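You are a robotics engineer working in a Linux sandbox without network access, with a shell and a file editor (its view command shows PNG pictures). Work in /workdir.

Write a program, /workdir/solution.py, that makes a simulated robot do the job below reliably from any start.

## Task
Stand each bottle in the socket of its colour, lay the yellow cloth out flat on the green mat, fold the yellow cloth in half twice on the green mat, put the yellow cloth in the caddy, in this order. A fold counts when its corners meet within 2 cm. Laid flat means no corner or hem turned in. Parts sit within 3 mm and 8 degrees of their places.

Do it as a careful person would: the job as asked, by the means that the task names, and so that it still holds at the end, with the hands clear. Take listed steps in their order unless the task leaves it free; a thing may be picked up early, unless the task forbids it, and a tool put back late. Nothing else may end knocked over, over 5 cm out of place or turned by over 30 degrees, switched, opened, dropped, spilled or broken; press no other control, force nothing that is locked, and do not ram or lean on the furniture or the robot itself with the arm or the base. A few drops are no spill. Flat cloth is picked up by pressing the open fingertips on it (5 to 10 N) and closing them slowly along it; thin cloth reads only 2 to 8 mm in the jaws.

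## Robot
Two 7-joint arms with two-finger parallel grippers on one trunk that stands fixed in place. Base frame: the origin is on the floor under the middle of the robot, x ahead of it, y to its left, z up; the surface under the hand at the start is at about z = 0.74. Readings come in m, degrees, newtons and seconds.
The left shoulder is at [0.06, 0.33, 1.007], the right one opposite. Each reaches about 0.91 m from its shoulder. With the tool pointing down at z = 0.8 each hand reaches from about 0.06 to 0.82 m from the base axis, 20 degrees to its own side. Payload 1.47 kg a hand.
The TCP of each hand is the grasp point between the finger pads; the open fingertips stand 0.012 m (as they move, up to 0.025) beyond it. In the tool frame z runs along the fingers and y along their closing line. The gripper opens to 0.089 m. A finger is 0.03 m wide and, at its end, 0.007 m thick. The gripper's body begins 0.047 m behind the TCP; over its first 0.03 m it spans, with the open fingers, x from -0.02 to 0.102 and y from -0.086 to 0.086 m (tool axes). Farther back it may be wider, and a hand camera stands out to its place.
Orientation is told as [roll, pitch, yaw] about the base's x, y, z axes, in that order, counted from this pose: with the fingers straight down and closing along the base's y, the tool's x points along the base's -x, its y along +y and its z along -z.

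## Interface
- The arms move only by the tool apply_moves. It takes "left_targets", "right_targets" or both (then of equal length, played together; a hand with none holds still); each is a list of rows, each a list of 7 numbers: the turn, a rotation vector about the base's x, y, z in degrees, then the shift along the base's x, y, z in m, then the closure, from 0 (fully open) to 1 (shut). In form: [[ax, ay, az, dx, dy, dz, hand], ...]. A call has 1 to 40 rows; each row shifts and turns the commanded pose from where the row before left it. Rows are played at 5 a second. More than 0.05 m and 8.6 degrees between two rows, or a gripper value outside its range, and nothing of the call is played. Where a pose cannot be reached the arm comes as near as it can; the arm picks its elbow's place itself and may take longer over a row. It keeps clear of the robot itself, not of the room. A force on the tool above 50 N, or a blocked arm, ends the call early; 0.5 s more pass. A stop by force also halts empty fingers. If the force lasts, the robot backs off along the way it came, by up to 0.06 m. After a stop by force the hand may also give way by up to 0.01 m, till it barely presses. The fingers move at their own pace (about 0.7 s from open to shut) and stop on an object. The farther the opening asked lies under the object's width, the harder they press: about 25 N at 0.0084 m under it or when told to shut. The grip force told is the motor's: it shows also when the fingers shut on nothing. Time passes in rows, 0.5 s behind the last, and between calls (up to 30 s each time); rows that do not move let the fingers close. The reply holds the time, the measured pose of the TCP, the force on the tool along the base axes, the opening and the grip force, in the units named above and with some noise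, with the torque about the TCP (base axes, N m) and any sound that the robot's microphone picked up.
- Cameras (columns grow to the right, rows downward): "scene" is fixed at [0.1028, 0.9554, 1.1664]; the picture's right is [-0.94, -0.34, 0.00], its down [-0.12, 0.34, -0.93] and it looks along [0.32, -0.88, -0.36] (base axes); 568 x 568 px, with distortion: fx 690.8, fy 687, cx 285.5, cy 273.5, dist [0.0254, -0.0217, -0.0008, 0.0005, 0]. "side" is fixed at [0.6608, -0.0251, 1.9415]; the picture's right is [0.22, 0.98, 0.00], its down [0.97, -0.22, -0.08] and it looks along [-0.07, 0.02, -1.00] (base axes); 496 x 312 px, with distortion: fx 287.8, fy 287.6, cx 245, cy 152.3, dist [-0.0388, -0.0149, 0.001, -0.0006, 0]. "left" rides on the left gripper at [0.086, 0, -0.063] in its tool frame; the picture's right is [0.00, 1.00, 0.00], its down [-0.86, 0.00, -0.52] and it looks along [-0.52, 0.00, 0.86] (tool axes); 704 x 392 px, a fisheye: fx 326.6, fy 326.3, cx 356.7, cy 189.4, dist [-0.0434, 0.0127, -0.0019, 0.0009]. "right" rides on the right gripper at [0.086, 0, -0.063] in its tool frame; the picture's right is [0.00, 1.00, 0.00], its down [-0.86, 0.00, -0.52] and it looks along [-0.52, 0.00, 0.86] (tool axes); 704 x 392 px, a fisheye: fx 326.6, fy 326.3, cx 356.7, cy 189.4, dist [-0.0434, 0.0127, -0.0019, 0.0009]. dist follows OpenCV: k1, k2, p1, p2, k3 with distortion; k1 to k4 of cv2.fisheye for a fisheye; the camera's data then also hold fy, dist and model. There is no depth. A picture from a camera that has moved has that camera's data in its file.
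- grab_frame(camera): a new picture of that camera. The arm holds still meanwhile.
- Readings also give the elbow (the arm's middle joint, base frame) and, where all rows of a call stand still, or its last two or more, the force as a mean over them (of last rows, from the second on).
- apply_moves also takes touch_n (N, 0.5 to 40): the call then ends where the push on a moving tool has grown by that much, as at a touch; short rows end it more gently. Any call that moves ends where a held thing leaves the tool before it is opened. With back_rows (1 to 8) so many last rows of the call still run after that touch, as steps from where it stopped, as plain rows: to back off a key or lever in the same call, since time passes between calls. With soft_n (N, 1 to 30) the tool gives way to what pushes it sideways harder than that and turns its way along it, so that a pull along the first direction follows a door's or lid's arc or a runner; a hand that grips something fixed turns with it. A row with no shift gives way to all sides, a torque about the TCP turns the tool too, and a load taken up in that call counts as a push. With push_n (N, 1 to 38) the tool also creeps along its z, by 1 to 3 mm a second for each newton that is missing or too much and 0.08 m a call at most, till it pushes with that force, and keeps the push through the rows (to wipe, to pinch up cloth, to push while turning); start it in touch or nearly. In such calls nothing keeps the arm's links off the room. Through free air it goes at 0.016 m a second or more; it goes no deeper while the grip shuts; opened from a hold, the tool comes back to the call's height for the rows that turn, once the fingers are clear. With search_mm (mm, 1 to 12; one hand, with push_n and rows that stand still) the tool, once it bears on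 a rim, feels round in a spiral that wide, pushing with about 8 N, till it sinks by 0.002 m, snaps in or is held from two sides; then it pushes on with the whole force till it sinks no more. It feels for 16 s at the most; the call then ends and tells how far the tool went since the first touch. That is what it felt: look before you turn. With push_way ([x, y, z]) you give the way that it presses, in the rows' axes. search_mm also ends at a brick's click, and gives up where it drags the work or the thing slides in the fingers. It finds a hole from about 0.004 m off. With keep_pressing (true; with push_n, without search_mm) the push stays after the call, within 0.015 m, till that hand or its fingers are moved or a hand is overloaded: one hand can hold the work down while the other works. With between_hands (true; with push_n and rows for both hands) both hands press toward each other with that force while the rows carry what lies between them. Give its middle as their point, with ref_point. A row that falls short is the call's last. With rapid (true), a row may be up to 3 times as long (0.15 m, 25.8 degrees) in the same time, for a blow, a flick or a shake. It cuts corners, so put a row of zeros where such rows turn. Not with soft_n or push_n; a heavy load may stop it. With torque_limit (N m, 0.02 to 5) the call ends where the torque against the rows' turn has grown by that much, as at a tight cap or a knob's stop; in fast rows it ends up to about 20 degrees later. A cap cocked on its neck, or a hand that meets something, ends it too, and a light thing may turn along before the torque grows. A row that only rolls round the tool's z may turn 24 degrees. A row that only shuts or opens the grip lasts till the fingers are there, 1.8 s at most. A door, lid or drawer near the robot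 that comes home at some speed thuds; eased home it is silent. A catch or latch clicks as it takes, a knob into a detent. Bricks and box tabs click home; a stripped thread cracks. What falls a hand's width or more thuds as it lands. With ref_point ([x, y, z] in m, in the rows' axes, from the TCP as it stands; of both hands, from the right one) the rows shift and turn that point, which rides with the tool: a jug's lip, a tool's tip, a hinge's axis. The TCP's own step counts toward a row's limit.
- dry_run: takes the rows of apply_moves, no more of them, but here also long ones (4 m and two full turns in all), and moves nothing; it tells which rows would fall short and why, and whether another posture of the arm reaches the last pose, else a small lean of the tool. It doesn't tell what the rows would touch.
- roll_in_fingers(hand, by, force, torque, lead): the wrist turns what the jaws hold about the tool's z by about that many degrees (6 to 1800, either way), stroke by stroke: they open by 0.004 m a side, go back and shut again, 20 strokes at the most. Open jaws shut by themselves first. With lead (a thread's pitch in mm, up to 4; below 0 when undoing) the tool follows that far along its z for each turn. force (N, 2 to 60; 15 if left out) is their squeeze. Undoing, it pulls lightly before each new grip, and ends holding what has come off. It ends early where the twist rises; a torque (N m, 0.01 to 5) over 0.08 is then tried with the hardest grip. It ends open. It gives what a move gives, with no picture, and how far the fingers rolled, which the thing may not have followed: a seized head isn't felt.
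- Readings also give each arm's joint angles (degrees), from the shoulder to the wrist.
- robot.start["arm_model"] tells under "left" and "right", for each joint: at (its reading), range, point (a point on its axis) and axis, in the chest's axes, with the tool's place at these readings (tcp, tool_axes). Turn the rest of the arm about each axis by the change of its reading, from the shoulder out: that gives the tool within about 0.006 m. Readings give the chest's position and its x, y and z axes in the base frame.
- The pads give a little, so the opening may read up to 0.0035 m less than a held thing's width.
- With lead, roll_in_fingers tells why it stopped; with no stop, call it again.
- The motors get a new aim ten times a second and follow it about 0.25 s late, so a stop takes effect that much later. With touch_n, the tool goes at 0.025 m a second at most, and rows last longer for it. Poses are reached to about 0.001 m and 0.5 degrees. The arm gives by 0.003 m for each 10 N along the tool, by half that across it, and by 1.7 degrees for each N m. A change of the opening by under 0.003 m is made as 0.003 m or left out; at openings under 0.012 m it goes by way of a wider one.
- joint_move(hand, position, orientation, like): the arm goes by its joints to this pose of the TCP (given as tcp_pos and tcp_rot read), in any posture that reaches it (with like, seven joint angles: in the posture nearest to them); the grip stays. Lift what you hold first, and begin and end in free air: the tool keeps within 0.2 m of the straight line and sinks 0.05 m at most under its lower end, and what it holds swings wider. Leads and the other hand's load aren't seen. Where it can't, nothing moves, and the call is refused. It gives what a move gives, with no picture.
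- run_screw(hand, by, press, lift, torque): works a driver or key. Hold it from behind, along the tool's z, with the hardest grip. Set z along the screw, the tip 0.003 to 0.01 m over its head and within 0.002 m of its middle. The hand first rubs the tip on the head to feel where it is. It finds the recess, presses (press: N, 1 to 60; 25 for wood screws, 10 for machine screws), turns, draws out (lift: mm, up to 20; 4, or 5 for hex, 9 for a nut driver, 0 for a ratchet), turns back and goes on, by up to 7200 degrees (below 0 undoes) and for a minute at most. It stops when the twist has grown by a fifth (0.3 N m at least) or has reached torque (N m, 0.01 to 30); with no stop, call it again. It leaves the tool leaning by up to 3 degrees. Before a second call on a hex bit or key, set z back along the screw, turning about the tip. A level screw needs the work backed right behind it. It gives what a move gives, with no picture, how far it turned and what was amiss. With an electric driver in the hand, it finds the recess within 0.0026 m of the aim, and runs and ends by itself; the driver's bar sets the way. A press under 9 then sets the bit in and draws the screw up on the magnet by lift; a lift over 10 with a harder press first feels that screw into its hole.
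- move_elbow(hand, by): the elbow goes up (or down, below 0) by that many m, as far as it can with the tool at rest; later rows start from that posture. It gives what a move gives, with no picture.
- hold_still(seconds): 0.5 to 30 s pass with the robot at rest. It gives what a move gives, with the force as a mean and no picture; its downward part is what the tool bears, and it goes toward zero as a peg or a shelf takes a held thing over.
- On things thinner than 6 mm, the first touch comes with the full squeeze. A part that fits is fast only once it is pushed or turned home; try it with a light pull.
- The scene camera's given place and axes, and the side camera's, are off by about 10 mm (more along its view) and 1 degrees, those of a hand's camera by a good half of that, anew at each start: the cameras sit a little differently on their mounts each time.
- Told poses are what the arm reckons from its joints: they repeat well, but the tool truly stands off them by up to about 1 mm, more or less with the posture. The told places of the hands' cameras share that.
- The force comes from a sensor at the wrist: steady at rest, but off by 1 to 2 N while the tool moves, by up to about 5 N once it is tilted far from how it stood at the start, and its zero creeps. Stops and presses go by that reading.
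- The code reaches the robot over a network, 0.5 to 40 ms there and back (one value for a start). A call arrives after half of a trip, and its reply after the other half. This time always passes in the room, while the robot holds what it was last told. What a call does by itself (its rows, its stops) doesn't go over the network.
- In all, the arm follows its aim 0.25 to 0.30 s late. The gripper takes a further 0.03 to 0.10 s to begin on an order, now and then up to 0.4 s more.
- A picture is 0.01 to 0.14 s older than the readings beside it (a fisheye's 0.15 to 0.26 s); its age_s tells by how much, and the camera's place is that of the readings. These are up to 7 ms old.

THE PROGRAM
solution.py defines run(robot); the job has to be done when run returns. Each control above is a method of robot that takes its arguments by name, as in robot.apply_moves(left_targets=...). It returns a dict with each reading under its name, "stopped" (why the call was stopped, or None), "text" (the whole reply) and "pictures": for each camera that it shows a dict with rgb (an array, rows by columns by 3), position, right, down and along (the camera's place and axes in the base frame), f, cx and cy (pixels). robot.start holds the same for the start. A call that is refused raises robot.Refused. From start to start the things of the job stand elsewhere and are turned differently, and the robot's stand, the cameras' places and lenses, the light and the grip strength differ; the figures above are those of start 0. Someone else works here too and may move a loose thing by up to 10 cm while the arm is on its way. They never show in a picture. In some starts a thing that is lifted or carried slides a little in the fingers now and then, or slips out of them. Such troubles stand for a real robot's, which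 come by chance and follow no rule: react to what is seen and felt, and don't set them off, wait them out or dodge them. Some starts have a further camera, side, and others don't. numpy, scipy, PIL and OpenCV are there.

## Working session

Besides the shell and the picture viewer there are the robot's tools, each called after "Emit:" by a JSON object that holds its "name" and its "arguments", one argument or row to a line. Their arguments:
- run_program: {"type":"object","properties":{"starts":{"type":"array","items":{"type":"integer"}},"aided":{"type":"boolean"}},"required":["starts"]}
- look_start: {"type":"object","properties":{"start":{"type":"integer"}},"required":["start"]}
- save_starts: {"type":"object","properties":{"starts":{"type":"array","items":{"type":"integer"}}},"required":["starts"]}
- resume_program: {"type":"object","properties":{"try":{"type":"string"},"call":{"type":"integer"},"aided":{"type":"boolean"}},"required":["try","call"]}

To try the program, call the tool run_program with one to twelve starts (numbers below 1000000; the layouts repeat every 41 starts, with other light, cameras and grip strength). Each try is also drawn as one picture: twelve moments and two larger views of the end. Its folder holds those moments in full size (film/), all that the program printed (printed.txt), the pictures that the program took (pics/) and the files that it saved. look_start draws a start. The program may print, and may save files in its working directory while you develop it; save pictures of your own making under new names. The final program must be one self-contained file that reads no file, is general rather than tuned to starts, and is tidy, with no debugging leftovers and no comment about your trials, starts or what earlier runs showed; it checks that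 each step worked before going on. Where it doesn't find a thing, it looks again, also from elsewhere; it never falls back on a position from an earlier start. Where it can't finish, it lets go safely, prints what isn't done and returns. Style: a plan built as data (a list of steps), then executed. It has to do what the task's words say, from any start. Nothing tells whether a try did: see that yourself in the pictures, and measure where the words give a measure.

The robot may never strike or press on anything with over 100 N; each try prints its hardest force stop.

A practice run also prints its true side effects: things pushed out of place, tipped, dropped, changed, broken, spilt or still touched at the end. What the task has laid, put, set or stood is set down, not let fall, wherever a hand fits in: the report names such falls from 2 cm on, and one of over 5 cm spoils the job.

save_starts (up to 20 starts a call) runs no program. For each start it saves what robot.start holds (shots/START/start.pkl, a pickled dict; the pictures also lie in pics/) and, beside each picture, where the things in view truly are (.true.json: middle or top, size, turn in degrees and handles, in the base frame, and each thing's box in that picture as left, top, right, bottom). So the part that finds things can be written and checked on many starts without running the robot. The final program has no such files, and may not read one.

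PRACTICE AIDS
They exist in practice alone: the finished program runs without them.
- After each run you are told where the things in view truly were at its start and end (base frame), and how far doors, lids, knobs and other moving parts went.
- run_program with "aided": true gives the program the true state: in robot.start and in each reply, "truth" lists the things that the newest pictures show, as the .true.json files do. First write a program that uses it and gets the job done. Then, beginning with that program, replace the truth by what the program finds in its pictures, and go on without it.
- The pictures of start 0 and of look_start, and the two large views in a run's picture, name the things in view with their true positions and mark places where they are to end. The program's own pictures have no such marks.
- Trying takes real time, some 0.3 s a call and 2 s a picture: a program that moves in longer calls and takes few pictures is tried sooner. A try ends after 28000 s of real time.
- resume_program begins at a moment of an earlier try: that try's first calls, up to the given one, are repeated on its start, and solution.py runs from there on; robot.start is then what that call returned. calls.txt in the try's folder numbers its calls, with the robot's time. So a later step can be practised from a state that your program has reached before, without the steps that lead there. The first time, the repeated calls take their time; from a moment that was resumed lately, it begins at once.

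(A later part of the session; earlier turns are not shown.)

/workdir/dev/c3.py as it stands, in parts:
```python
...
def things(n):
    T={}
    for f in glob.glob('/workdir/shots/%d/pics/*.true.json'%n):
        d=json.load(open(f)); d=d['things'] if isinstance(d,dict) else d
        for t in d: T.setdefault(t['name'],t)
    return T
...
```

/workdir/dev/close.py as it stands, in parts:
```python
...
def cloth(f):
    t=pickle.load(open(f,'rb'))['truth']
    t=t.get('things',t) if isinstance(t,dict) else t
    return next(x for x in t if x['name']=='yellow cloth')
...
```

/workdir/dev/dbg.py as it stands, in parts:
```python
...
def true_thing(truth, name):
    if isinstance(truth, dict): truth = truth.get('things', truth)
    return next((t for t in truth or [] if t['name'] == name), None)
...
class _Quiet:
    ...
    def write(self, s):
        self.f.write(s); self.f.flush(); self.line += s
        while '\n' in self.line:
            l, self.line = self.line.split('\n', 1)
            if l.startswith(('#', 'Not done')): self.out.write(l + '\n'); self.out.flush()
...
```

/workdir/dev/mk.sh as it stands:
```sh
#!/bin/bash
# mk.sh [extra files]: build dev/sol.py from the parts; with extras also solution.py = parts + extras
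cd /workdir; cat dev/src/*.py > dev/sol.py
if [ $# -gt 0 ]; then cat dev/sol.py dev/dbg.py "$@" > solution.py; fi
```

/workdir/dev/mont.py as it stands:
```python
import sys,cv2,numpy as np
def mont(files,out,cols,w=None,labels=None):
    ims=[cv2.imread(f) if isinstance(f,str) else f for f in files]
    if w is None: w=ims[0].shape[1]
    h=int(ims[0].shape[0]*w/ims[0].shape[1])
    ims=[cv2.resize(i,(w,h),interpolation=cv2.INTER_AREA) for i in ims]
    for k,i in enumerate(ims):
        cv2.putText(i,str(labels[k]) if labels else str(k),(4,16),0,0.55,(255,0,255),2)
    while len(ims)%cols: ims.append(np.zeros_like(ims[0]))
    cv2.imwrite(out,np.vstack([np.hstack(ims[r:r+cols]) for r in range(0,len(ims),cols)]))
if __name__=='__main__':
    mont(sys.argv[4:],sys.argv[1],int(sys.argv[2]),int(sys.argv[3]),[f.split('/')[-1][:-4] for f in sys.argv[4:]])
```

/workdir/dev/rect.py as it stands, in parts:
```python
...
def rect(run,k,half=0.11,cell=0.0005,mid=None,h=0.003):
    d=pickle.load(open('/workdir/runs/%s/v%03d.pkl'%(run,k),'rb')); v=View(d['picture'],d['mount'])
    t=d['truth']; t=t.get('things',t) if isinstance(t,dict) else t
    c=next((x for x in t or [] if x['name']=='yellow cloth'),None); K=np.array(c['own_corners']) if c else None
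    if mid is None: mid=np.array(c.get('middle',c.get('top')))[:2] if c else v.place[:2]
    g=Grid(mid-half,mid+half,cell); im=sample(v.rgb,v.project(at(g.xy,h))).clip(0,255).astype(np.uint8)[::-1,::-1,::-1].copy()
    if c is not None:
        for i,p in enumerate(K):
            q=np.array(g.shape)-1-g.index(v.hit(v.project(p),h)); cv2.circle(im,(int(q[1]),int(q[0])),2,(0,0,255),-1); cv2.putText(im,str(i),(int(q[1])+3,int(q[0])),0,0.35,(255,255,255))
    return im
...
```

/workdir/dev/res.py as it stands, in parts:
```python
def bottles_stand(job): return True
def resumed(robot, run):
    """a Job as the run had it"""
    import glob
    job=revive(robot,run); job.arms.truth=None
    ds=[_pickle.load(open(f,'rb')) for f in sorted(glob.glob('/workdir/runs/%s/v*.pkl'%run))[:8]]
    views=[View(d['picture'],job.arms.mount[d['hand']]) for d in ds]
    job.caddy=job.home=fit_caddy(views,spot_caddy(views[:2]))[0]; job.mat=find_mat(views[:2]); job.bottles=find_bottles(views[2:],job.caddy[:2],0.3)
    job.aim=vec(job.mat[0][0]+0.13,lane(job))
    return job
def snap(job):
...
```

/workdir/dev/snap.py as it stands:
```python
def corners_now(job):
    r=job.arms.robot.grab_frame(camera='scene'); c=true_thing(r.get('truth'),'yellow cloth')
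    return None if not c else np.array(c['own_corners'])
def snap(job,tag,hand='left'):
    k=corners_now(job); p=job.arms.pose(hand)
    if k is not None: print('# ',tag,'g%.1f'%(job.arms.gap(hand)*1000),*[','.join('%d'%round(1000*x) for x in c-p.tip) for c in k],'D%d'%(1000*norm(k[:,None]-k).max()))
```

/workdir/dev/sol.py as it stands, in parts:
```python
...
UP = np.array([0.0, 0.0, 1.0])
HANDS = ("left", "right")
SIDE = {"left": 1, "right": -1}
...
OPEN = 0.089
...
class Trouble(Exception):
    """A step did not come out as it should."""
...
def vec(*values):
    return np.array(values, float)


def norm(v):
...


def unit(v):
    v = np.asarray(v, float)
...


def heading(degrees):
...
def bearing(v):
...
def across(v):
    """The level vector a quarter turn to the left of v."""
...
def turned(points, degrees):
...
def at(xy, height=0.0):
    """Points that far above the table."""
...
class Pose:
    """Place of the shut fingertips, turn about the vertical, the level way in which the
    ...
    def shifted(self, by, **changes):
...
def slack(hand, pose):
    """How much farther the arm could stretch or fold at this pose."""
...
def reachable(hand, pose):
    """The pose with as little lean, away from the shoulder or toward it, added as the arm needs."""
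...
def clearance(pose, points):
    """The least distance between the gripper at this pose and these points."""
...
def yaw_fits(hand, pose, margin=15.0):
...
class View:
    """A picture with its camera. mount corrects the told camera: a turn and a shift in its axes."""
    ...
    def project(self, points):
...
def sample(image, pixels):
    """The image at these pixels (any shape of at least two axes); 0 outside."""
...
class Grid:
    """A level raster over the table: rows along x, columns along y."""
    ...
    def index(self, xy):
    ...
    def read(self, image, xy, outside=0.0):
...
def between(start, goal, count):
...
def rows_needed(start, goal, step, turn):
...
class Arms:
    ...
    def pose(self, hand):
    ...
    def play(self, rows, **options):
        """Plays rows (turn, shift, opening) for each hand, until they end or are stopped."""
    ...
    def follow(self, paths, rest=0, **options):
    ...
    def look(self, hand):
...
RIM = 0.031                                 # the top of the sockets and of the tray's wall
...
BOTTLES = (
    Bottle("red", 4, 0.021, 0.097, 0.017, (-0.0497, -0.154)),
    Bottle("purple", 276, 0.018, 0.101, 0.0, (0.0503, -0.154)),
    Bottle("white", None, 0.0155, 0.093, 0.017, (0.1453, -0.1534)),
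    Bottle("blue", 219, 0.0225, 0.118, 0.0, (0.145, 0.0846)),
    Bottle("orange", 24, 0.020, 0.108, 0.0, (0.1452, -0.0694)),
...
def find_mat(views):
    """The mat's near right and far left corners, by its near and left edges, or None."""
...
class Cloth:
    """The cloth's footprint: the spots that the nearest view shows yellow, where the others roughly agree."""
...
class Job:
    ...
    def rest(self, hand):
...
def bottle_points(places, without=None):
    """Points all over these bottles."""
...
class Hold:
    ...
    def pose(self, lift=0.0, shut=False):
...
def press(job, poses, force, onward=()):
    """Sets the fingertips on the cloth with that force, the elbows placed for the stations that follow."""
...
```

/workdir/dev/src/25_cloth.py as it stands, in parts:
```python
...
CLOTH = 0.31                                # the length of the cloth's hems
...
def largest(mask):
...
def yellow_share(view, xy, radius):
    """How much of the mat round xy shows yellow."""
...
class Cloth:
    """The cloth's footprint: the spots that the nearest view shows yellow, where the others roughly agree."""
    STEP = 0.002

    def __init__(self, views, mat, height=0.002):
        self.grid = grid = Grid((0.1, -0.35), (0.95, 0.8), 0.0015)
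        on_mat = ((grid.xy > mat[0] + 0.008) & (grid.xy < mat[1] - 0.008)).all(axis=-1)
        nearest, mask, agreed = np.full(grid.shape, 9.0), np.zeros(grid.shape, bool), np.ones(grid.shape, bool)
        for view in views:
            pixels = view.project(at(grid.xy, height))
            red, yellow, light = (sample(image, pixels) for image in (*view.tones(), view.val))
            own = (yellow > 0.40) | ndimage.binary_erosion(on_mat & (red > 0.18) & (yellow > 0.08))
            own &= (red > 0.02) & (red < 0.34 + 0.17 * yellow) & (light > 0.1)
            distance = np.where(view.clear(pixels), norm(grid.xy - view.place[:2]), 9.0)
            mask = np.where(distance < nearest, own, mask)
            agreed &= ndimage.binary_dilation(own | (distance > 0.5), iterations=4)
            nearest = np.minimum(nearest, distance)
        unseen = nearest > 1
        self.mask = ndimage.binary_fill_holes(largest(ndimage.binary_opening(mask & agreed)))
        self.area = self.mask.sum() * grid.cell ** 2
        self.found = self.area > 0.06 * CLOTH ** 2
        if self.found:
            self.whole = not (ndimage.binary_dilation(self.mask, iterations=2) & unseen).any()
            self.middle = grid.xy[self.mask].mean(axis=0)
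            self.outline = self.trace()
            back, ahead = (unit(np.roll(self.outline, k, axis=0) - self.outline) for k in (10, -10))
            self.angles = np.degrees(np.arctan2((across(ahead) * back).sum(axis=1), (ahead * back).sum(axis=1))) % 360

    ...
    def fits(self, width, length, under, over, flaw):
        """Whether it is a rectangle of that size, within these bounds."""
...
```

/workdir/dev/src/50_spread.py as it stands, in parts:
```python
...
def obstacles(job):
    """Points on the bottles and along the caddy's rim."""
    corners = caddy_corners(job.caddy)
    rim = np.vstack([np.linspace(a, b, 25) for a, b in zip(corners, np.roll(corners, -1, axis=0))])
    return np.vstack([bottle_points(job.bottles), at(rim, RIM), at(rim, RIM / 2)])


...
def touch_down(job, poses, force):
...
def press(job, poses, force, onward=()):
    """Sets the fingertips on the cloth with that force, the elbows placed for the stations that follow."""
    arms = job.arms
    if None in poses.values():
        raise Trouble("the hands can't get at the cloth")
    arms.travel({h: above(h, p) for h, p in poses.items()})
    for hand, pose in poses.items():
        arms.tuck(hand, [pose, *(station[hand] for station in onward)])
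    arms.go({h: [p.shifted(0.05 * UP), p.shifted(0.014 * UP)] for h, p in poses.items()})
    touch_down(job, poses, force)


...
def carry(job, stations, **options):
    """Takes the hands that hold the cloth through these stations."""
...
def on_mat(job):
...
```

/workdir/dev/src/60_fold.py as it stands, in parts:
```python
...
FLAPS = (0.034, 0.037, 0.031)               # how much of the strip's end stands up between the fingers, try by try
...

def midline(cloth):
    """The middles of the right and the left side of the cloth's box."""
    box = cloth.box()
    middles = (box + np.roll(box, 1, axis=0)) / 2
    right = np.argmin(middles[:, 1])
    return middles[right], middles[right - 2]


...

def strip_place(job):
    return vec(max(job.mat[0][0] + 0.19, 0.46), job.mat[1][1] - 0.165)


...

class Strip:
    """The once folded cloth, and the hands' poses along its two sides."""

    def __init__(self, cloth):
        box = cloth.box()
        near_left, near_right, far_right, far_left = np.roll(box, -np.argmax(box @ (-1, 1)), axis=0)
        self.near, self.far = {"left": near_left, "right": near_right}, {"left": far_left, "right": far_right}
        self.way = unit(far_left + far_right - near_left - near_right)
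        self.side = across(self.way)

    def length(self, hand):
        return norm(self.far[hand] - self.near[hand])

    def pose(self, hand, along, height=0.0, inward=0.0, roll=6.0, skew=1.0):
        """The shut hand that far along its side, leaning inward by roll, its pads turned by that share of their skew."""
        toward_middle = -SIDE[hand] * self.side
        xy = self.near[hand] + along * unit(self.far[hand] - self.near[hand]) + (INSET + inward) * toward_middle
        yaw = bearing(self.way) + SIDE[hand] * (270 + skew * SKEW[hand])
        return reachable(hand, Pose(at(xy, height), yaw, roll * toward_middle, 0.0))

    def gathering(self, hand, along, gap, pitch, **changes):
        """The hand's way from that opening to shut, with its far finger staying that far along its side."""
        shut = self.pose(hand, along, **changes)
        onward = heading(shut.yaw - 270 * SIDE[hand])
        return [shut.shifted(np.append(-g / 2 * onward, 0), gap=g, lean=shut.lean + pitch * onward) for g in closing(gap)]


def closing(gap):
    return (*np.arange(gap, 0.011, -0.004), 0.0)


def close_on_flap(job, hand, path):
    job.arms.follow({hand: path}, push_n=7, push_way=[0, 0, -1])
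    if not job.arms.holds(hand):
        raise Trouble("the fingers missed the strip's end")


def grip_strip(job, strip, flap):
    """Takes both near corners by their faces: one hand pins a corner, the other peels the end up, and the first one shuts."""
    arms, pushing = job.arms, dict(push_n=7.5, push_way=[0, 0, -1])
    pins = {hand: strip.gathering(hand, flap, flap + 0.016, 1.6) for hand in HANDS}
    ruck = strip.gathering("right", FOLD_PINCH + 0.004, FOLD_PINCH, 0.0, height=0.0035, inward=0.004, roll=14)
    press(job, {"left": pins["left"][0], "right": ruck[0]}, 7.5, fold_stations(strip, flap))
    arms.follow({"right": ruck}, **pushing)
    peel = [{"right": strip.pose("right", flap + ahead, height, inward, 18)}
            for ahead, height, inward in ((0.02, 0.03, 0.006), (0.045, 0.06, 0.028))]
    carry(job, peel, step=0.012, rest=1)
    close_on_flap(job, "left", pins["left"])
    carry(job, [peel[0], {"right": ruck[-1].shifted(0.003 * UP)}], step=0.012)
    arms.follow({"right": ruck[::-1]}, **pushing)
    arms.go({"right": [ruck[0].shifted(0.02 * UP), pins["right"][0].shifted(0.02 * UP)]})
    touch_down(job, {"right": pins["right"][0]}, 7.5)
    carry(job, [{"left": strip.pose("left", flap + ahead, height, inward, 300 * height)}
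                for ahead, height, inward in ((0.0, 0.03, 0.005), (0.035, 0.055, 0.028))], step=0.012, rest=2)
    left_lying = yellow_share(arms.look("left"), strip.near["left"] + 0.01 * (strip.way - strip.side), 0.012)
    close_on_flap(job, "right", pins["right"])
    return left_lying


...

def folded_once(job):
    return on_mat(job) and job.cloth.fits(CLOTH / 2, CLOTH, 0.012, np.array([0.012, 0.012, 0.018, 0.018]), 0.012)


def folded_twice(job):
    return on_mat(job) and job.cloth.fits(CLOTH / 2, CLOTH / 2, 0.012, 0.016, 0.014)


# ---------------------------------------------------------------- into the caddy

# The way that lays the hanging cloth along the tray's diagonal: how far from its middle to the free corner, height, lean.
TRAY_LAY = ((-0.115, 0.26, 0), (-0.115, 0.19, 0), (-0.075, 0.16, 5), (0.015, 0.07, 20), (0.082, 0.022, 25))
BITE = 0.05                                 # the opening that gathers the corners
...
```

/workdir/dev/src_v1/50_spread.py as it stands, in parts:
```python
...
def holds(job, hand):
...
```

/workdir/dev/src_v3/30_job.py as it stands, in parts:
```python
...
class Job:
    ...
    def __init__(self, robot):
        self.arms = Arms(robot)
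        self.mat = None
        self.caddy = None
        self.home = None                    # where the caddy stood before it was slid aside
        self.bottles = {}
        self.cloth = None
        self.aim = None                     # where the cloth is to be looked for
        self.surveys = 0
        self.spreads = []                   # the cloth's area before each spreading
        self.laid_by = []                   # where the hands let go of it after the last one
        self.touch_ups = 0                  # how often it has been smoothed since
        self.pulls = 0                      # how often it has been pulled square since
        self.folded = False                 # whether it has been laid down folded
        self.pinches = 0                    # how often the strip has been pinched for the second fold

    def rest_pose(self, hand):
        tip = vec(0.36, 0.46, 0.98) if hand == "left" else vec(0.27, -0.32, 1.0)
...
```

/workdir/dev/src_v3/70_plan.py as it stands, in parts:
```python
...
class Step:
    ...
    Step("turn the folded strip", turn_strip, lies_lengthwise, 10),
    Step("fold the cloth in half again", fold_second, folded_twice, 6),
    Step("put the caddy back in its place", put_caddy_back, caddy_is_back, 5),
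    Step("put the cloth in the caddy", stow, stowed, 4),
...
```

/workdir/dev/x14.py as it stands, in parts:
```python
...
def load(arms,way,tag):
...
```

View /workdir/dev/m1.png

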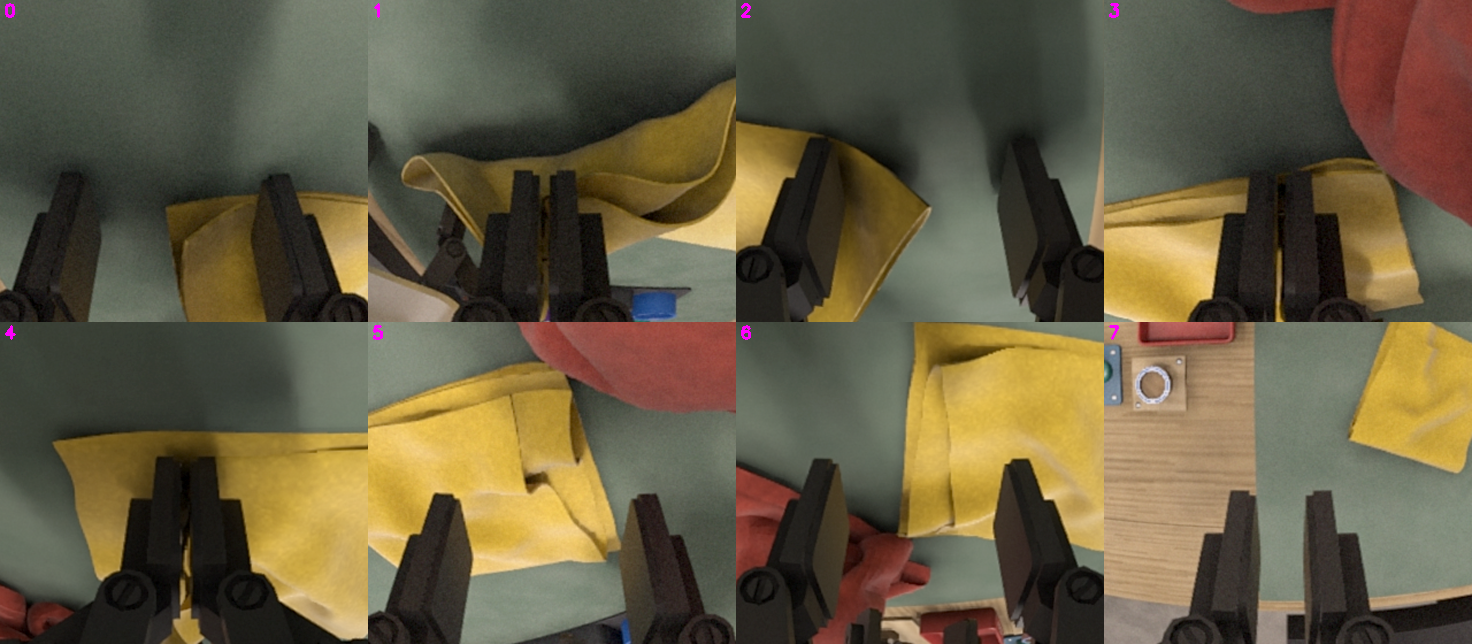

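```bash
cd /workdir/dev; python3 - <<'E'
import pickle
d=pickle.load(open('/workdir/runs/123_start44/v008.pkl','rb')); t=d['truth']; t=t.get('things',t) if isinstance(t,dict) else t
print([x for x in t if x['name']=='yellow cloth'])
E
sed -i "s/mid=np.array(c.get('middle',c.get('top')))\[:2\] if c/mid=Cloth([v],(vec(0,-1),vec(1,1))).middle if c/" rect.py; python3 rect.py 0.12 2 123_start44:8,9 124_start44:8,9
```

```text
[{'name': 'yellow cloth', 'centre': [0.522, 0.293, 0.745], 'corners': [[0.428, 0.236, 0.741], [0.561, 0.185, 0.741], [0.622, 0.345, 0.741], [0.469, 0.388, 0.743]], 'top_z': 0.763, 'own_corners': [[0.622, 0.345, 0.741], [0.613, 0.331, 0.743], [0.614, 0.332, 0.741], [0.605, 0.349, 0.745]], 'lies_open': 0.27}]
```

View /workdir/dev/m1.png

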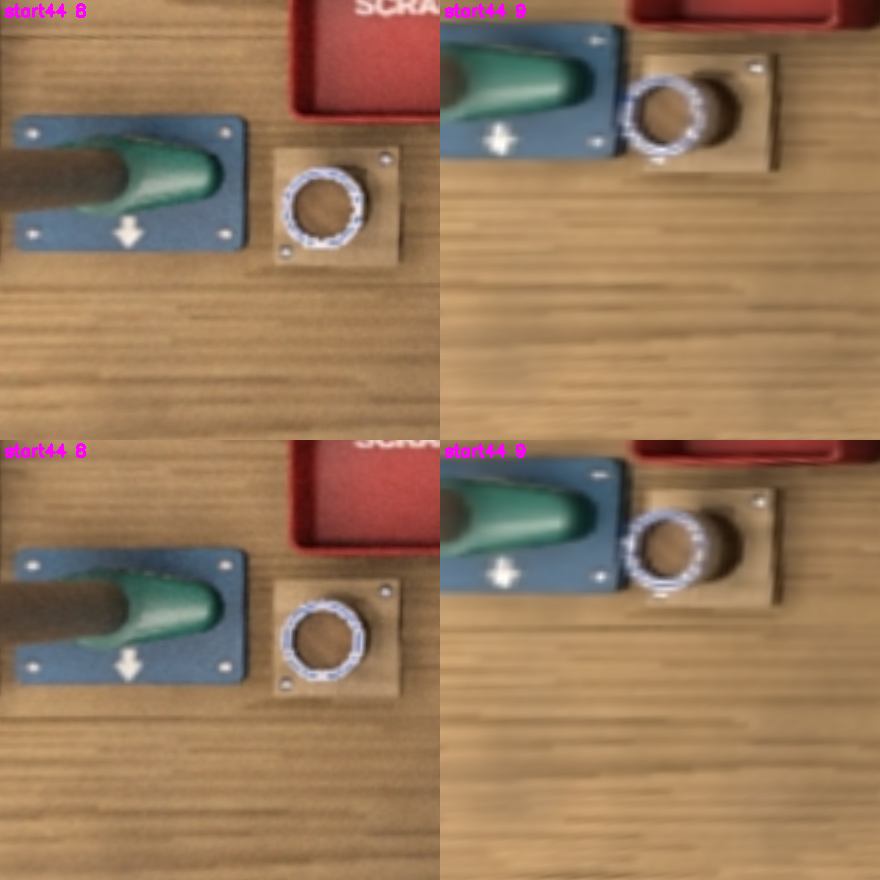

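```bash
cd /workdir/dev; sed -i "s/mid=Cloth(\[v\],(vec(0,-1),vec(1,1))).middle if c/mid=np.array(c['centre'])[:2] if c/" rect.py; python3 rect.py 0.12 2 123_start44:8 124_start44:8
```

```text
(no output)
```

View /workdir/dev/m1.png

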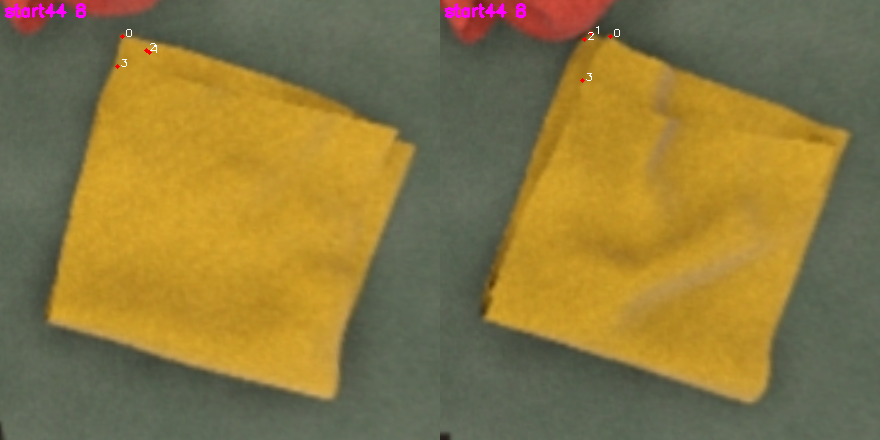

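```bash
cd /workdir/dev; cat > x16.py <<'E'
def final(job): 
    k=np.array(true_thing(job.arms.truth,'yellow cloth')['own_corners']); print('# ',(1000*(k-(0,0,.74))).round().tolist(),'D%d'%(1000*norm(k[:,None]-k).max()))
def saved_look(job,run,a):
    ds=[_pickle.load(open('/workdir/runs/%s/v%03d.pkl'%(run,k),'rb')) for k in (a,a+1)]
    job.cloth=Cloth([View(d['picture'],d['mount']) for d in ds],job.mat); job.aim=job.cloth.middle
def stroke(job,corner,way,gap,pitch,force,bite=0.0):
    arms=job.arms
    xy=corner-bite*way-0.02*across(way)
    shut=Pose(at(xy,0.003),bearing(way)+270,pitch*way,0.0)
    path=[shut.shifted(np.append(-g/2*way,0),gap=g) for g in np.arange(gap,0.0115,-0.004)]
    press(job,{'left':path[0]},force); arms.look('left'); snap(job,'down'); print('# M',arms.reply['left_moment'],arms.reply['left_force'])
    arms.follow({'left':path},push_n=force,push_way=[0,0,-1],rest=1); arms.look('left'); snap(job,'shut'); print('# M',arms.reply['left_moment'],arms.reply['left_force'])
    arms.go({'left':arms.pose('left').shifted(0.04*UP)},step=0.01); arms.look('left'); snap(job,'up')
def go(robot):
    job=resumed(robot,'045_start44'); saved_look(job,'123_start44',8); LAST[0]='even_out'
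    job.rest('right')
    way=heading(-21.); stroke(job,vec(0.622,0.345),way,0.028,-3,5,0.008)
    stroke(job,vec(0.622,0.345),way,0.032,-3,5,0.008)
def run(robot):
    try: go(robot)
    except Trouble as e: print('# TROUBLE',e, open('log.txt').read().split('\n')[-2][-150:])
E
./mk.sh dev/rep.py dev/res.py dev/snap.py dev/x16.py; python3 - <<'E'
exec(open('/workdir/dev/sol.py').read())
w=heading(-21.); p=Pose(at(vec(0.622,0.345)-0.02*w,0.003),-21+270,-3*w,0.028); print(slack('left',p), yaw_fits('left',p))
# sign of pitch: which finger is lower
ax=p.axes; y=ax[:,1]*np.sign(ax[:2,1]@w); print('far finger dz',y[2]*0.028)
E
```

```text
0.1508983103083712 True
far finger dz -0.0014654067748024273
```

Emit:
{"name": "resume_program", "arguments": {
  "try": "123_start44",
  "call": 196,
  "aided": true
}}

```text
start 44: the program ran to its end; ended at 367 s after 26 calls; force stops 0; side effects: none; picture: runs/125_start44/film.png
truly, at the start (base frame, m): bike wash bottle middle [0.318, -0.117, 0.803], turned -110.0 degrees; wet lube bottle middle [0.31, -0.039, 0.799], turned -97.0 degrees; chain cleaner bottle middle [0.32, 0.035, 0.798], turned -84.0 degrees; dry lube bottle middle [0.422, 0.037, 0.799], turned -70.0 degrees; frame polish bottle middle [0.415, -0.035, 0.794], turned -70.0 degrees; tyre sealant bottle middle [0.424, -0.115, 0.801], turned -70.0 degrees; yellow cloth middle [0.466, 0.319, 0.761], its own corners [[0.502, 0.196, 0.743], [0.498, 0.315, 0.741], [0.348, 0.428, 0.741], [0.551, 0.316, 0.746]], 30% lying open; green mat top [0.51, 0.125, 0.74], turned -90.0 degrees; caddy top [0.375, -0.041, 0.744], turned -90.0 degrees; folded red jersey middle [0.405, -0.375, 0.771], turned -89.0 degrees; folded red jersey middle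 [0.415, -0.371, 0.75], turned -91.0 degrees; care caddy middle [0.41, -0.075, 0.755], turned -90.0 degrees
truly, at the end (base frame, m): bike wash bottle middle [0.318, -0.117, 0.803], turned -110.0 degrees; wet lube bottle middle [0.31, -0.039, 0.799], turned -97.0 degrees; chain cleaner bottle middle [0.32, 0.035, 0.798], turned -84.0 degrees; dry lube bottle middle [0.422, 0.037, 0.799], turned -70.0 degrees; frame polish bottle middle [0.415, -0.035, 0.794], turned -70.0 degrees; tyre sealant bottle middle [0.424, -0.115, 0.801], turned -70.0 degrees; yellow cloth middle [0.527, 0.293, 0.745], its own corners [[0.63, 0.342, 0.741], [0.619, 0.328, 0.742], [0.62, 0.329, 0.741], [0.619, 0.345, 0.744]], 28% lying open; green mat top [0.51, 0.125, 0.74], turned -90.0 degrees; caddy top [0.375, -0.041, 0.744], turned -90.0 degrees; red junior jersey middle [0.724, 0.35, 0.772], its own corners (two of the hem, then the upper outer ends) [[0.647, 0.343, 0.741], [0.718, 0.353, 0.741], [0.772, 0.251, 0.741], [0.668, 0.426, 0.741]], the middle of its top edge [0.807, 0.327, 0.745], 20% lying open; scrap tin middle [0.625, 0.575, 0.754], turned -90.0 degrees; folded red jersey middle [0.405, -0.375, 0.771], turned -89.0 degrees; short black stem middle [0.73, 0.623, 0.778], turned 0.0 degrees; folded red jersey middle [0.415, -0.371, 0.75], turned -91.0 degrees; care caddy middle [0.41, -0.075, 0.755], turned -90.0 degrees; rusty bearing middle [0.712, 0.733, 0.762], turned -90.0 degrees
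#  down g27.4 28,10,-3 19,-4,-3 19,-3,-4 9,13,7 D22
# M [0.01, -0.03, -0.02] [-1.2, 0.5, 5.3]
#  shut g11.8 23,12,-3 13,-1,-3 13,0,-3 10,13,6 D16
# M [0.08, 0.07, -0.02] [-1.5, 0.0, 5.5]
#  up g11.1 26,11,-41 16,-3,-39 17,-2,-41 14,14,-37 D17
#  down g31.8 35,8,-4 26,-6,-4 26,-5,-4 23,11,-2 D17
# M [-0.03, -0.03, -0.01] [-0.2, 0.0, 3.9]
#  shut g10.7 27,10,-4 16,-3,-4 16,-2,-4 16,13,-2 D17
# M [0.01, 0.06, -0.02] [-1.2, 0.4, 5.6]
#  up g10.4 28,9,-41 17,-5,-40 18,-4,-41 17,12,-38 D17
```

```bash
cd /workdir/dev; cp -r src src_v4; python3 - <<'E'
import re
p='src/60_fold.py'; s=open(p).read()
a=s.index('FLAPS = '); b=s.index('def midline')
s=s[:a]+'''FLAPS = (0.034, 0.037, 0.032)               # how much of the strip's end stands up between the fingers, try by try
FOLD_PINCH = 0.05                           # the opening that rucks up the folded edge
INSET = 0.015                               # from the strip's sides to the fingers' middles
PRESSING = dict(push_n=7.5, push_way=[0, 0, -1])


'''+s[b:]
a=s.index('def strip_place'); b=s.index('def folded_once')
s=s[:a]+'''class Strip:
    """The once folded cloth, and the hands' poses along its two sides."""

    def __init__(self, box):
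        sides = box - np.roll(box, 1, axis=0)
        self.axis = (bearing(max(sides, key=norm)) + 60) % 180 - 60
        self.way, self.middle, self.box = heading(self.axis), box.mean(axis=0), box
        self.side = across(self.way)
        near_left, near_right, far_right, far_left = np.roll(box, -np.argmax(box @ (self.side - self.way)), axis=0)
        self.near, self.far = {"left": near_left, "right": near_right}, {"left": far_left, "right": far_right}

    def length(self, hand):
        return norm(self.far[hand] - self.near[hand])

    def pose(self, hand, along, height=0.0, inward=0.0, roll=2.0):
        """The shut hand that far along its side, its fingers leaning inward by roll."""
        toward_middle = -SIDE[hand] * self.side
        xy = self.near[hand] + along * unit(self.far[hand] - self.near[hand]) + (INSET + inward) * toward_middle
        return Pose(at(xy, height), self.axis + 270 * SIDE[hand], roll * toward_middle, 0.0)

    def gathering(self, hand, along, gap, pitch, **changes):
        """The hand's way from that opening to shut, with its far finger staying that far along its side."""
        shut = self.pose(hand, along, **changes)
        return [shut.shifted(np.append(-g / 2 * self.way, 0), gap=g, lean=shut.lean + pitch * self.way) for g in closing(gap)]

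    def room(self, job):
        """By how much it is within the hands' reach, on the mat and clear of other things."""
        near = [self.gathering(hand, FLAPS[0], FOLD_PINCH, 0)[0] for hand in HANDS]
        far = [self.pose(hand, self.length(hand) - FLAPS[0]) for hand in HANDS]
        beyond = abs(turned(job.cloth.jersey - self.middle, -self.axis)) - (CLOTH / 2, CLOTH / 4)
        return min(*(slack(hand, pose) - 0.004 for hand, pose in zip(HANDS * 2, near + far)),
                   *(clearance(pose, bottle_points(job.bottles)) - 0.012 for pose in (near[1], far[1])),
                   (self.box - job.mat[0]).min() - 0.005, (job.mat[1] - self.box).min() - 0.005,
                   beyond.max(axis=1).min(initial=1) - 0.008)


def best_strip(job):
    """Where the strip would have the most room, lying lengthwise."""
    box, corner = CLOTH / 4 * vec((-2, 1), (-2, -1), (2, -1), (2, 1)), vec(job.mat[0][0], job.mat[1][1])
    strips = (Strip(corner + (x, -y) + turned(box, axis))
              for axis in (-10, -20, -30) for x in np.arange(0.17, 0.24, 0.01) for y in np.arange(0.13, 0.22, 0.02))
    return max(strips, key=lambda strip: min(strip.room(job), 0.025) + 2e-5 * strip.axis)


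def turn_strip(job):
    """Presses the open hand on the folded strip and turns it lengthwise, with its open side to the left."""
    strip, goal = Strip(job.cloth.box()), best_strip(job)
    swing, job.aim = 1.3 * (strip.axis - goal.axis), goal.middle
    start = Pose(at(strip.middle), 180 + swing / 2, gap=OPEN)
    end = Pose(at(goal.middle + 0.007 * unit(goal.middle - strip.middle)), 180 - swing / 2, gap=OPEN)
    job.rest("right")
    press(job, {"left": start}, 4, [{"left": end}])
    job.arms.follow({"left": [start, *between(start, end, rows_needed(start, end, 0.006, 4.5))]}, push_n=4, push_way=[0, 0, -1])


def lies_lengthwise(job):
    strip = Strip(job.cloth.box())
    return folded_once(job) and -40 < strip.axis < 5 and strip.room(job) > min(best_strip(job).room(job) - 0.012, 0)


def closing(gap):
    return (*np.arange(gap, 0.011, -0.004), 0.0)


def grip_strip(job, strip, flap):
    """Takes both near corners by their faces: one hand pins a corner, the other peels the end up, and the first one shuts."""
    arms = job.arms
    pins = {hand: strip.gathering(hand, flap, flap + 0.016, 1.6) for hand in HANDS}
    ruck = strip.gathering("right", FOLD_PINCH + 0.004, FOLD_PINCH, 0.0, inward=-0.002, roll=0.0)
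    peels = {"right": [{"right": strip.pose("right", flap + ahead, height, inward, 18)}
                       for ahead, height, inward in ((0.02, 0.03, 0.006), (0.045, 0.06, 0.028))],
             "left": [{"left": strip.pose("left", flap + ahead, height, inward, 300 * height)}
                      for ahead, height, inward in ((0.0, 0.03, 0.005), (0.035, 0.055, 0.028))]}

    def put_back(hand, path):
        carry(job, [peels[hand][0], {hand: path[-1].shifted(0.004 * UP)}], step=0.012)
        arms.follow({hand: path[::-1]}, **PRESSING)

    press(job, {"left": pins["left"][0], "right": ruck[0]}, 7.5, fold_stations(strip, flap))
    arms.follow({"right": ruck}, **PRESSING)
    carry(job, peels["right"], step=0.012, rest=1)
    arms.follow({"left": pins["left"]}, **PRESSING)
    put_back("right", ruck)
    arms.go({"right": [ruck[0].shifted(0.02 * UP), pins["right"][0].shifted(0.02 * UP)]})
    touch_down(job, {"right": pins["right"][0]}, 7.5)
    carry(job, peels["left"], step=0.012, rest=2)
    if yellow_share(arms.look("left"), strip.near["left"] + 0.01 * (strip.way - strip.side), 0.012) < 0.3:
        arms.follow({"right": pins["right"]}, **PRESSING)
    if not arms.holds("right"):
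        put_back("left", pins["left"])
        raise Trouble("the fingers did not get both layers")


def fold_stations(strip, flap):
    """The hands' way over the strip's middle to its far end; a little short and to the right, to be evened out."""
    stations = []
    for angle in (140, 115, 90, 60, 35, 15, 0):
        swing = heading(angle) * (0.48 + 0.5 / abs(heading(angle)).sum() if angle else 1)
        stations.append({h: strip.pose(h, strip.length(h) / 2 + swing[0] * (strip.length(h) / 2 - flap),
                                       0.007 + swing[1] * (strip.length(h) / 2 - flap), 0.003 * SIDE[h]) for h in HANDS})
    return stations


def fold_second(job):
    """Takes the strip by its near corners and lays them on the far ones."""
    arms, strip, flap = job.arms, Strip(job.cloth.box()), FLAPS[job.pinches % len(FLAPS)]
    job.pinches, job.evened = job.pinches + 1, False
    grip_strip(job, strip, flap)
    job.aim = strip.middle + CLOTH / 4 * strip.way
    carry(job, fold_stations(strip, flap), step=0.015)
    gap = flap + 0.014
    arms.play({h: [[0, 0, 0, *(gap / 8 * strip.way), 0.001, gap]] * 4 for h in HANDS})
    arms.go({h: reachable(h, arms.pose(h).shifted(0.06 * UP)) for h in HANDS}, step=0.015)


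def even_out(job):
    """On both sides of the loose corner, one finger pins the edge that stands out, and the other slides the upper layers up to it."""
    arms, box, job.evened = job.arms, job.cloth.box(), True
    k = np.argmax(box @ (1, 1))
    ways = sorted((unit(box[k] - box[k - 1]), unit(box[k] - box[k - 3])), key=lambda way: -way[0])
    job.rest("right")
    for out, aside in (ways, ways[::-1]):
        spot = box[k] - 0.025 * aside
        edge = max((job.cloth.outline - spot)[abs((job.cloth.outline - spot) @ aside) < 0.01] @ out)
        shut = Pose(at(spot + (edge - 0.008) * out, 0.003), bearing(out) % 180 + 90, -3 * out)
        path = [shut.shifted(np.append(-gap / 2 * out, 0), gap=gap) for gap in np.linspace(0.031, 0.013, 5)]
        press(job, {"left": path[0]}, 5)
        arms.follow({"left": path}, rest=1, push_n=5, push_way=[0, 0, -1])
        arms.go({"left": arms.pose("left").shifted(0.04 * UP)}, step=0.01)


'''+s[b:]
s=s.replace('''def folded_twice(job):
    return on_mat(job) and job.cloth.fits(CLOTH / 2, CLOTH / 2, 0.012, 0.016, 0.014)
''','''def folded_twice(job):
    return job.evened and on_mat(job) and job.cloth.fits(CLOTH / 2, CLOTH / 2, 0.012, 0.018, 0.014)


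def quartered(job):
    """Whether the cloth is folded twice, or near enough to be evened out."""
    return folded_twice(job) if job.evened else job.cloth.fits(CLOTH / 2, CLOTH / 2, 0.02, 0.03, 0.025)
''')
s=s.replace("    arms, pushing = job.arms, dict(push_n=7.5, push_way=[0, 0, -1])\n    press(job, {h: path[0]","    arms = job.arms\n    press(job, {h: path[0]").replace("**pushing","**PRESSING")
open(p,'w').write(s)
p='src/70_plan.py'; s=open(p).read()
s=s.replace('''fold_second, folded_twice, 6),
''','''fold_second, quartered, 8),
    Step("even out the corners", even_out, folded_twice, 6),
''')
open(p,'w').write(s)
p='src/30_job.py'; s=open(p).read()
s=s.replace("pinched for the second fold\n","pinched for the second fold\n        self.evened = False                 # whether the corners have been evened out since\n")
open(p,'w').write(s)
p='src/25_cloth.py'; s=open(p).read()
s=s.replace('''np.zeros(grid.shape, bool), np.ones(grid.shape, bool)
''','''np.zeros(grid.shape, bool), np.ones(grid.shape, bool)
        jersey = np.zeros(grid.shape, bool)
''').replace('''            mask = np.where(distance < nearest, own, mask)
''','''            mask = np.where(distance < nearest, own, mask)
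            jersey = np.where(distance < nearest, on_mat & (red > 0.75) & (yellow < 0.5), jersey)
''').replace('''        unseen = nearest > 1
''','''        unseen = nearest > 1
        self.jersey = grid.xy[::5, ::5][largest(ndimage.binary_opening(jersey, iterations=2))[::5, ::5]]
''').replace('where the others roughly agree."""','where the others roughly agree.\n    jersey holds spots of the red one that lies on the mat too."""')
open(p,'w').write(s)
p='src/50_spread.py'; s=open(p).read()
s=s.replace('''    """Points on the bottles and along the caddy's rim."""''','''    """Points on the bottles, along the caddy's rim and on the jersey."""''').replace("at(rim, RIM / 2)])","at(rim, RIM / 2), at(job.cloth.jersey, 0.008)])")
open(p,'w').write(s)
E
cat smoke2.py; cat mock.py | head -50; grep -n "def bottle_points" -A10 src/*.py
```

```text
# smoke2.py RUN 'step:picture numbers' ...: runs single steps of solution.py on the stand-in with that run's pictures
import os,sys,runpy,traceback,types
from mock import *
rr=sys.argv[1]; r=Mock(); P=lambda n: pickle.load(open('/workdir/runs/%s/v%03d.pkl'%(rr,int(n)),'rb'))
os.makedirs('/tmp/smoke_start'+rr.split('start')[1],exist_ok=True); os.chdir('/tmp/smoke_start'+rr.split('start')[1])
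S=types.ModuleType('S'); sys.modules['S']=S; exec(compile(open('/workdir/solution.py').read(),'solution.py','exec'),S.__dict__)
job=S.Job(r); r.frames=[P(n) for n in range(1,9)]; S.survey(job)
for a in sys.argv[2:]:
    name,nums=a.rsplit(':',1); r.frames=[P(n) for n in nums.split(',') if n]; c=r.calls
    try: print('#',name,eval(name,S.__dict__,dict(job=job,r=r)),r.calls-c,'left',len(r.frames))
    except Exception as e: print('#',name,'RAISED',repr(e)); isinstance(e,S.Trouble) or traceback.print_exc()
print('# smoke: calls',r.calls,'tucks',r.tucks,'out %.2f'%r.out)
# a kinematic stand-in for the robot, to try the ways of the hands without the simulator
import sys,pickle,glob; sys.path.insert(0,'/workdir/dev')
from off import *
class Mock:
    class Refused(Exception): pass
    def __init__(self,state=None):
        self.start=pickle.load(open(sorted(glob.glob('/workdir/shots/*/start.pkl'))[0],'rb'))
        if state: self.start={**self.start,**state}
        self.s={k:v for k,v in self.start.items()}; self.ch={h:Chain(h,self.start['arm_model'][h],self.start['chest position']) for h in HANDS}
        self.q={h:np.array(self.start[h+'_joint angles']) for h in HANDS}; self.out=0; self.calls=0; self.tucks=0; self.rows=0
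        for h in HANDS: self.put(h)
    def put(self,h):
        tcp,ax,_,el=self.ch[h].solve(self.q[h]); self.s[h+'_tcp_pos']=tcp.tolist(); self.s[h+'_tcp_rot']=Rotation.from_matrix(ax@FINGERS_DOWN).as_euler('xyz',degrees=True).tolist(); self.s[h+'_joint angles']=self.q[h].tolist()
        if h=='right': self.out=max(self.out,-el[:,1].min())
    def apply_moves(self,**k):
        self.calls+=1
        for h in HANDS:
            for r in k.get(h+'_targets',[]):
                assert norm(np.array(r[3:6]))<=0.05 and norm(np.array(r[:3]))<=8.6,r
                tcp,ax=self.ch[h].solve(self.q[h])[:2]; tcp=tcp+r[3:6]; ax=Rotation.from_rotvec(r[:3],degrees=True).as_matrix()@ax
                for _ in range(2): self.q[h]=self.ch[h].track(self.q[h],tcp,ax)
                self.put(h); self.s[h+"_finger_gap"]=max((1-r[6])*OPEN,getattr(self,"held",0.004)); self.rows+=1
        self.s['stopped']=None; self.s['text']=''; return dict(self.s)
    def joint_move(self,hand,position,orientation,like):
        self.tucks+=1; self.q[hand]=np.array(like); self.put(hand); return dict(self.s)
    def grab_frame(self,camera):
        if camera=='scene': return {}
        d=self.frames.pop(0)
        return dict(pictures={camera:d['picture']},truth=d['truth'])
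src/40_bottles.py:8:def bottle_points(places, without=None):
src/40_bottles.py-9-    """Points all over these bottles."""
src/40_bottles.py-10-    shapes = [circles(at(xy, FLOOR), UP, np.vstack([b.profile[1::2], (b.top, 0.002)]), 12)[0]
src/40_bottles.py-11-              for b, xy in places.items() if b != without]
src/40_bottles.py-12-    return np.vstack([np.zeros((0, 3)), *shapes])
src/40_bottles.py-13-
src/40_bottles.py-14-
src/40_bottles.py-15-@dataclass
src/40_bottles.py-16-class Hold:
src/40_bottles.py-17-    """A hand round an upright bottle at xy, leaning about its closing line."""
src/40_bottles.py-18-    bottle: Bottle
```

```bash
cd /workdir/dev; ./mk.sh; cat > o1.py <<'E'
import sys,pickle,glob,types,time; exec(open('/workdir/dev/sol.py').read())
from mont import mont
def load(f):
    d=pickle.load(open(f,'rb')); v=View(d['picture'],d['mount']); v.d=d; return v
ims=[]
for r in sorted(glob.glob('/workdir/runs/064_*')):
    fs=sorted(glob.glob(r+'/v*.pkl'))
    if len(fs)<30: continue
    job=types.SimpleNamespace(); job.mat=find_mat([load(f) for f in fs[:2]])
    vs=[load(f) for f in fs[-2:]]
    if vs[0].d['hand']!='left' or vs[1].d['hand']!='right': continue
    job.cloth=Cloth(vs,job.mat); T={t['name']:t for v in vs for t in v.d['truth']}
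    N={'blue':'bike wash bottle','green':'wet lube bottle','orange':'chain cleaner bottle','white':'dry lube bottle','purple':'frame polish bottle','red':'tyre sealant bottle'}
    job.bottles={b:np.array(T[N[b.name]]['centre'][:2]) for b in BOTTLES if N[b.name] in T}
    t=time.time(); s=best_strip(job); j=job.cloth.jersey
    print(r[-3:],job.mat[0][0].round(3),job.mat[1][1].round(3),'axis',round(s.axis),(s.middle-(job.mat[0][0],job.mat[1][1])).round(3),'room %.3f'%s.room(job),len(j),(j[:,0].min()-job.mat[0][0]).round(3) if len(j) else '', '%.1fs'%(time.time()-t))
    g=Grid((0.15,-0.15),(0.85,0.6),0.002); im=sample(vs[0].rgb,vs[0].project(at(g.xy))).clip(0,255).astype(np.uint8)[...,::-1].copy()
    for p in j: cv2.circle(im,tuple(int(x) for x in g.index(p)[::-1]),1,(255,255,0),-1)
    cv2.polylines(im,[np.int32(g.index(s.box)[:,::-1])],True,(255,0,0),1); ims.append(im[::-1,::-1].copy())
mont(ims,'/workdir/dev/m1.png',4)
E
python3 o1.py
```

```text
120 0.332 0.516 axis -30 [ 0.17 -0.21] room -0.020 21 0.068 0.3s
121 0.344 0.501 axis -30 [ 0.17 -0.21] room -0.018 164 0.386 0.3s
122 0.29 0.513 axis -30 [ 0.18 -0.21] room 0.002 143 0.387 0.3s
123 0.335 0.495 axis -30 [ 0.17 -0.21] room -0.008 135 0.395 0.3s
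124 0.296 0.504 axis -30 [ 0.18 -0.21] room 0.002 26 0.044 0.3s
125 0.29 0.498 axis -30 [ 0.19 -0.21] room 0.008 149 0.387 0.3s
126 0.245 0.492 axis -30 [ 0.19 -0.19] room 0.012 184 0.387 0.3s
127 0.293 0.507 axis -30 [ 0.18 -0.21] room 0.002 149 0.384 0.3s
128 0.296 0.501 axis -30 [ 0.18 -0.19] room -0.006 88 0.381 0.3s
130 0.284 0.51 axis -30 [ 0.19 -0.21] room 0.004 189 0.393 0.4s
131 0.335 0.495 axis -30 [ 0.17 -0.21] room -0.008 136 0.395 0.3s
```

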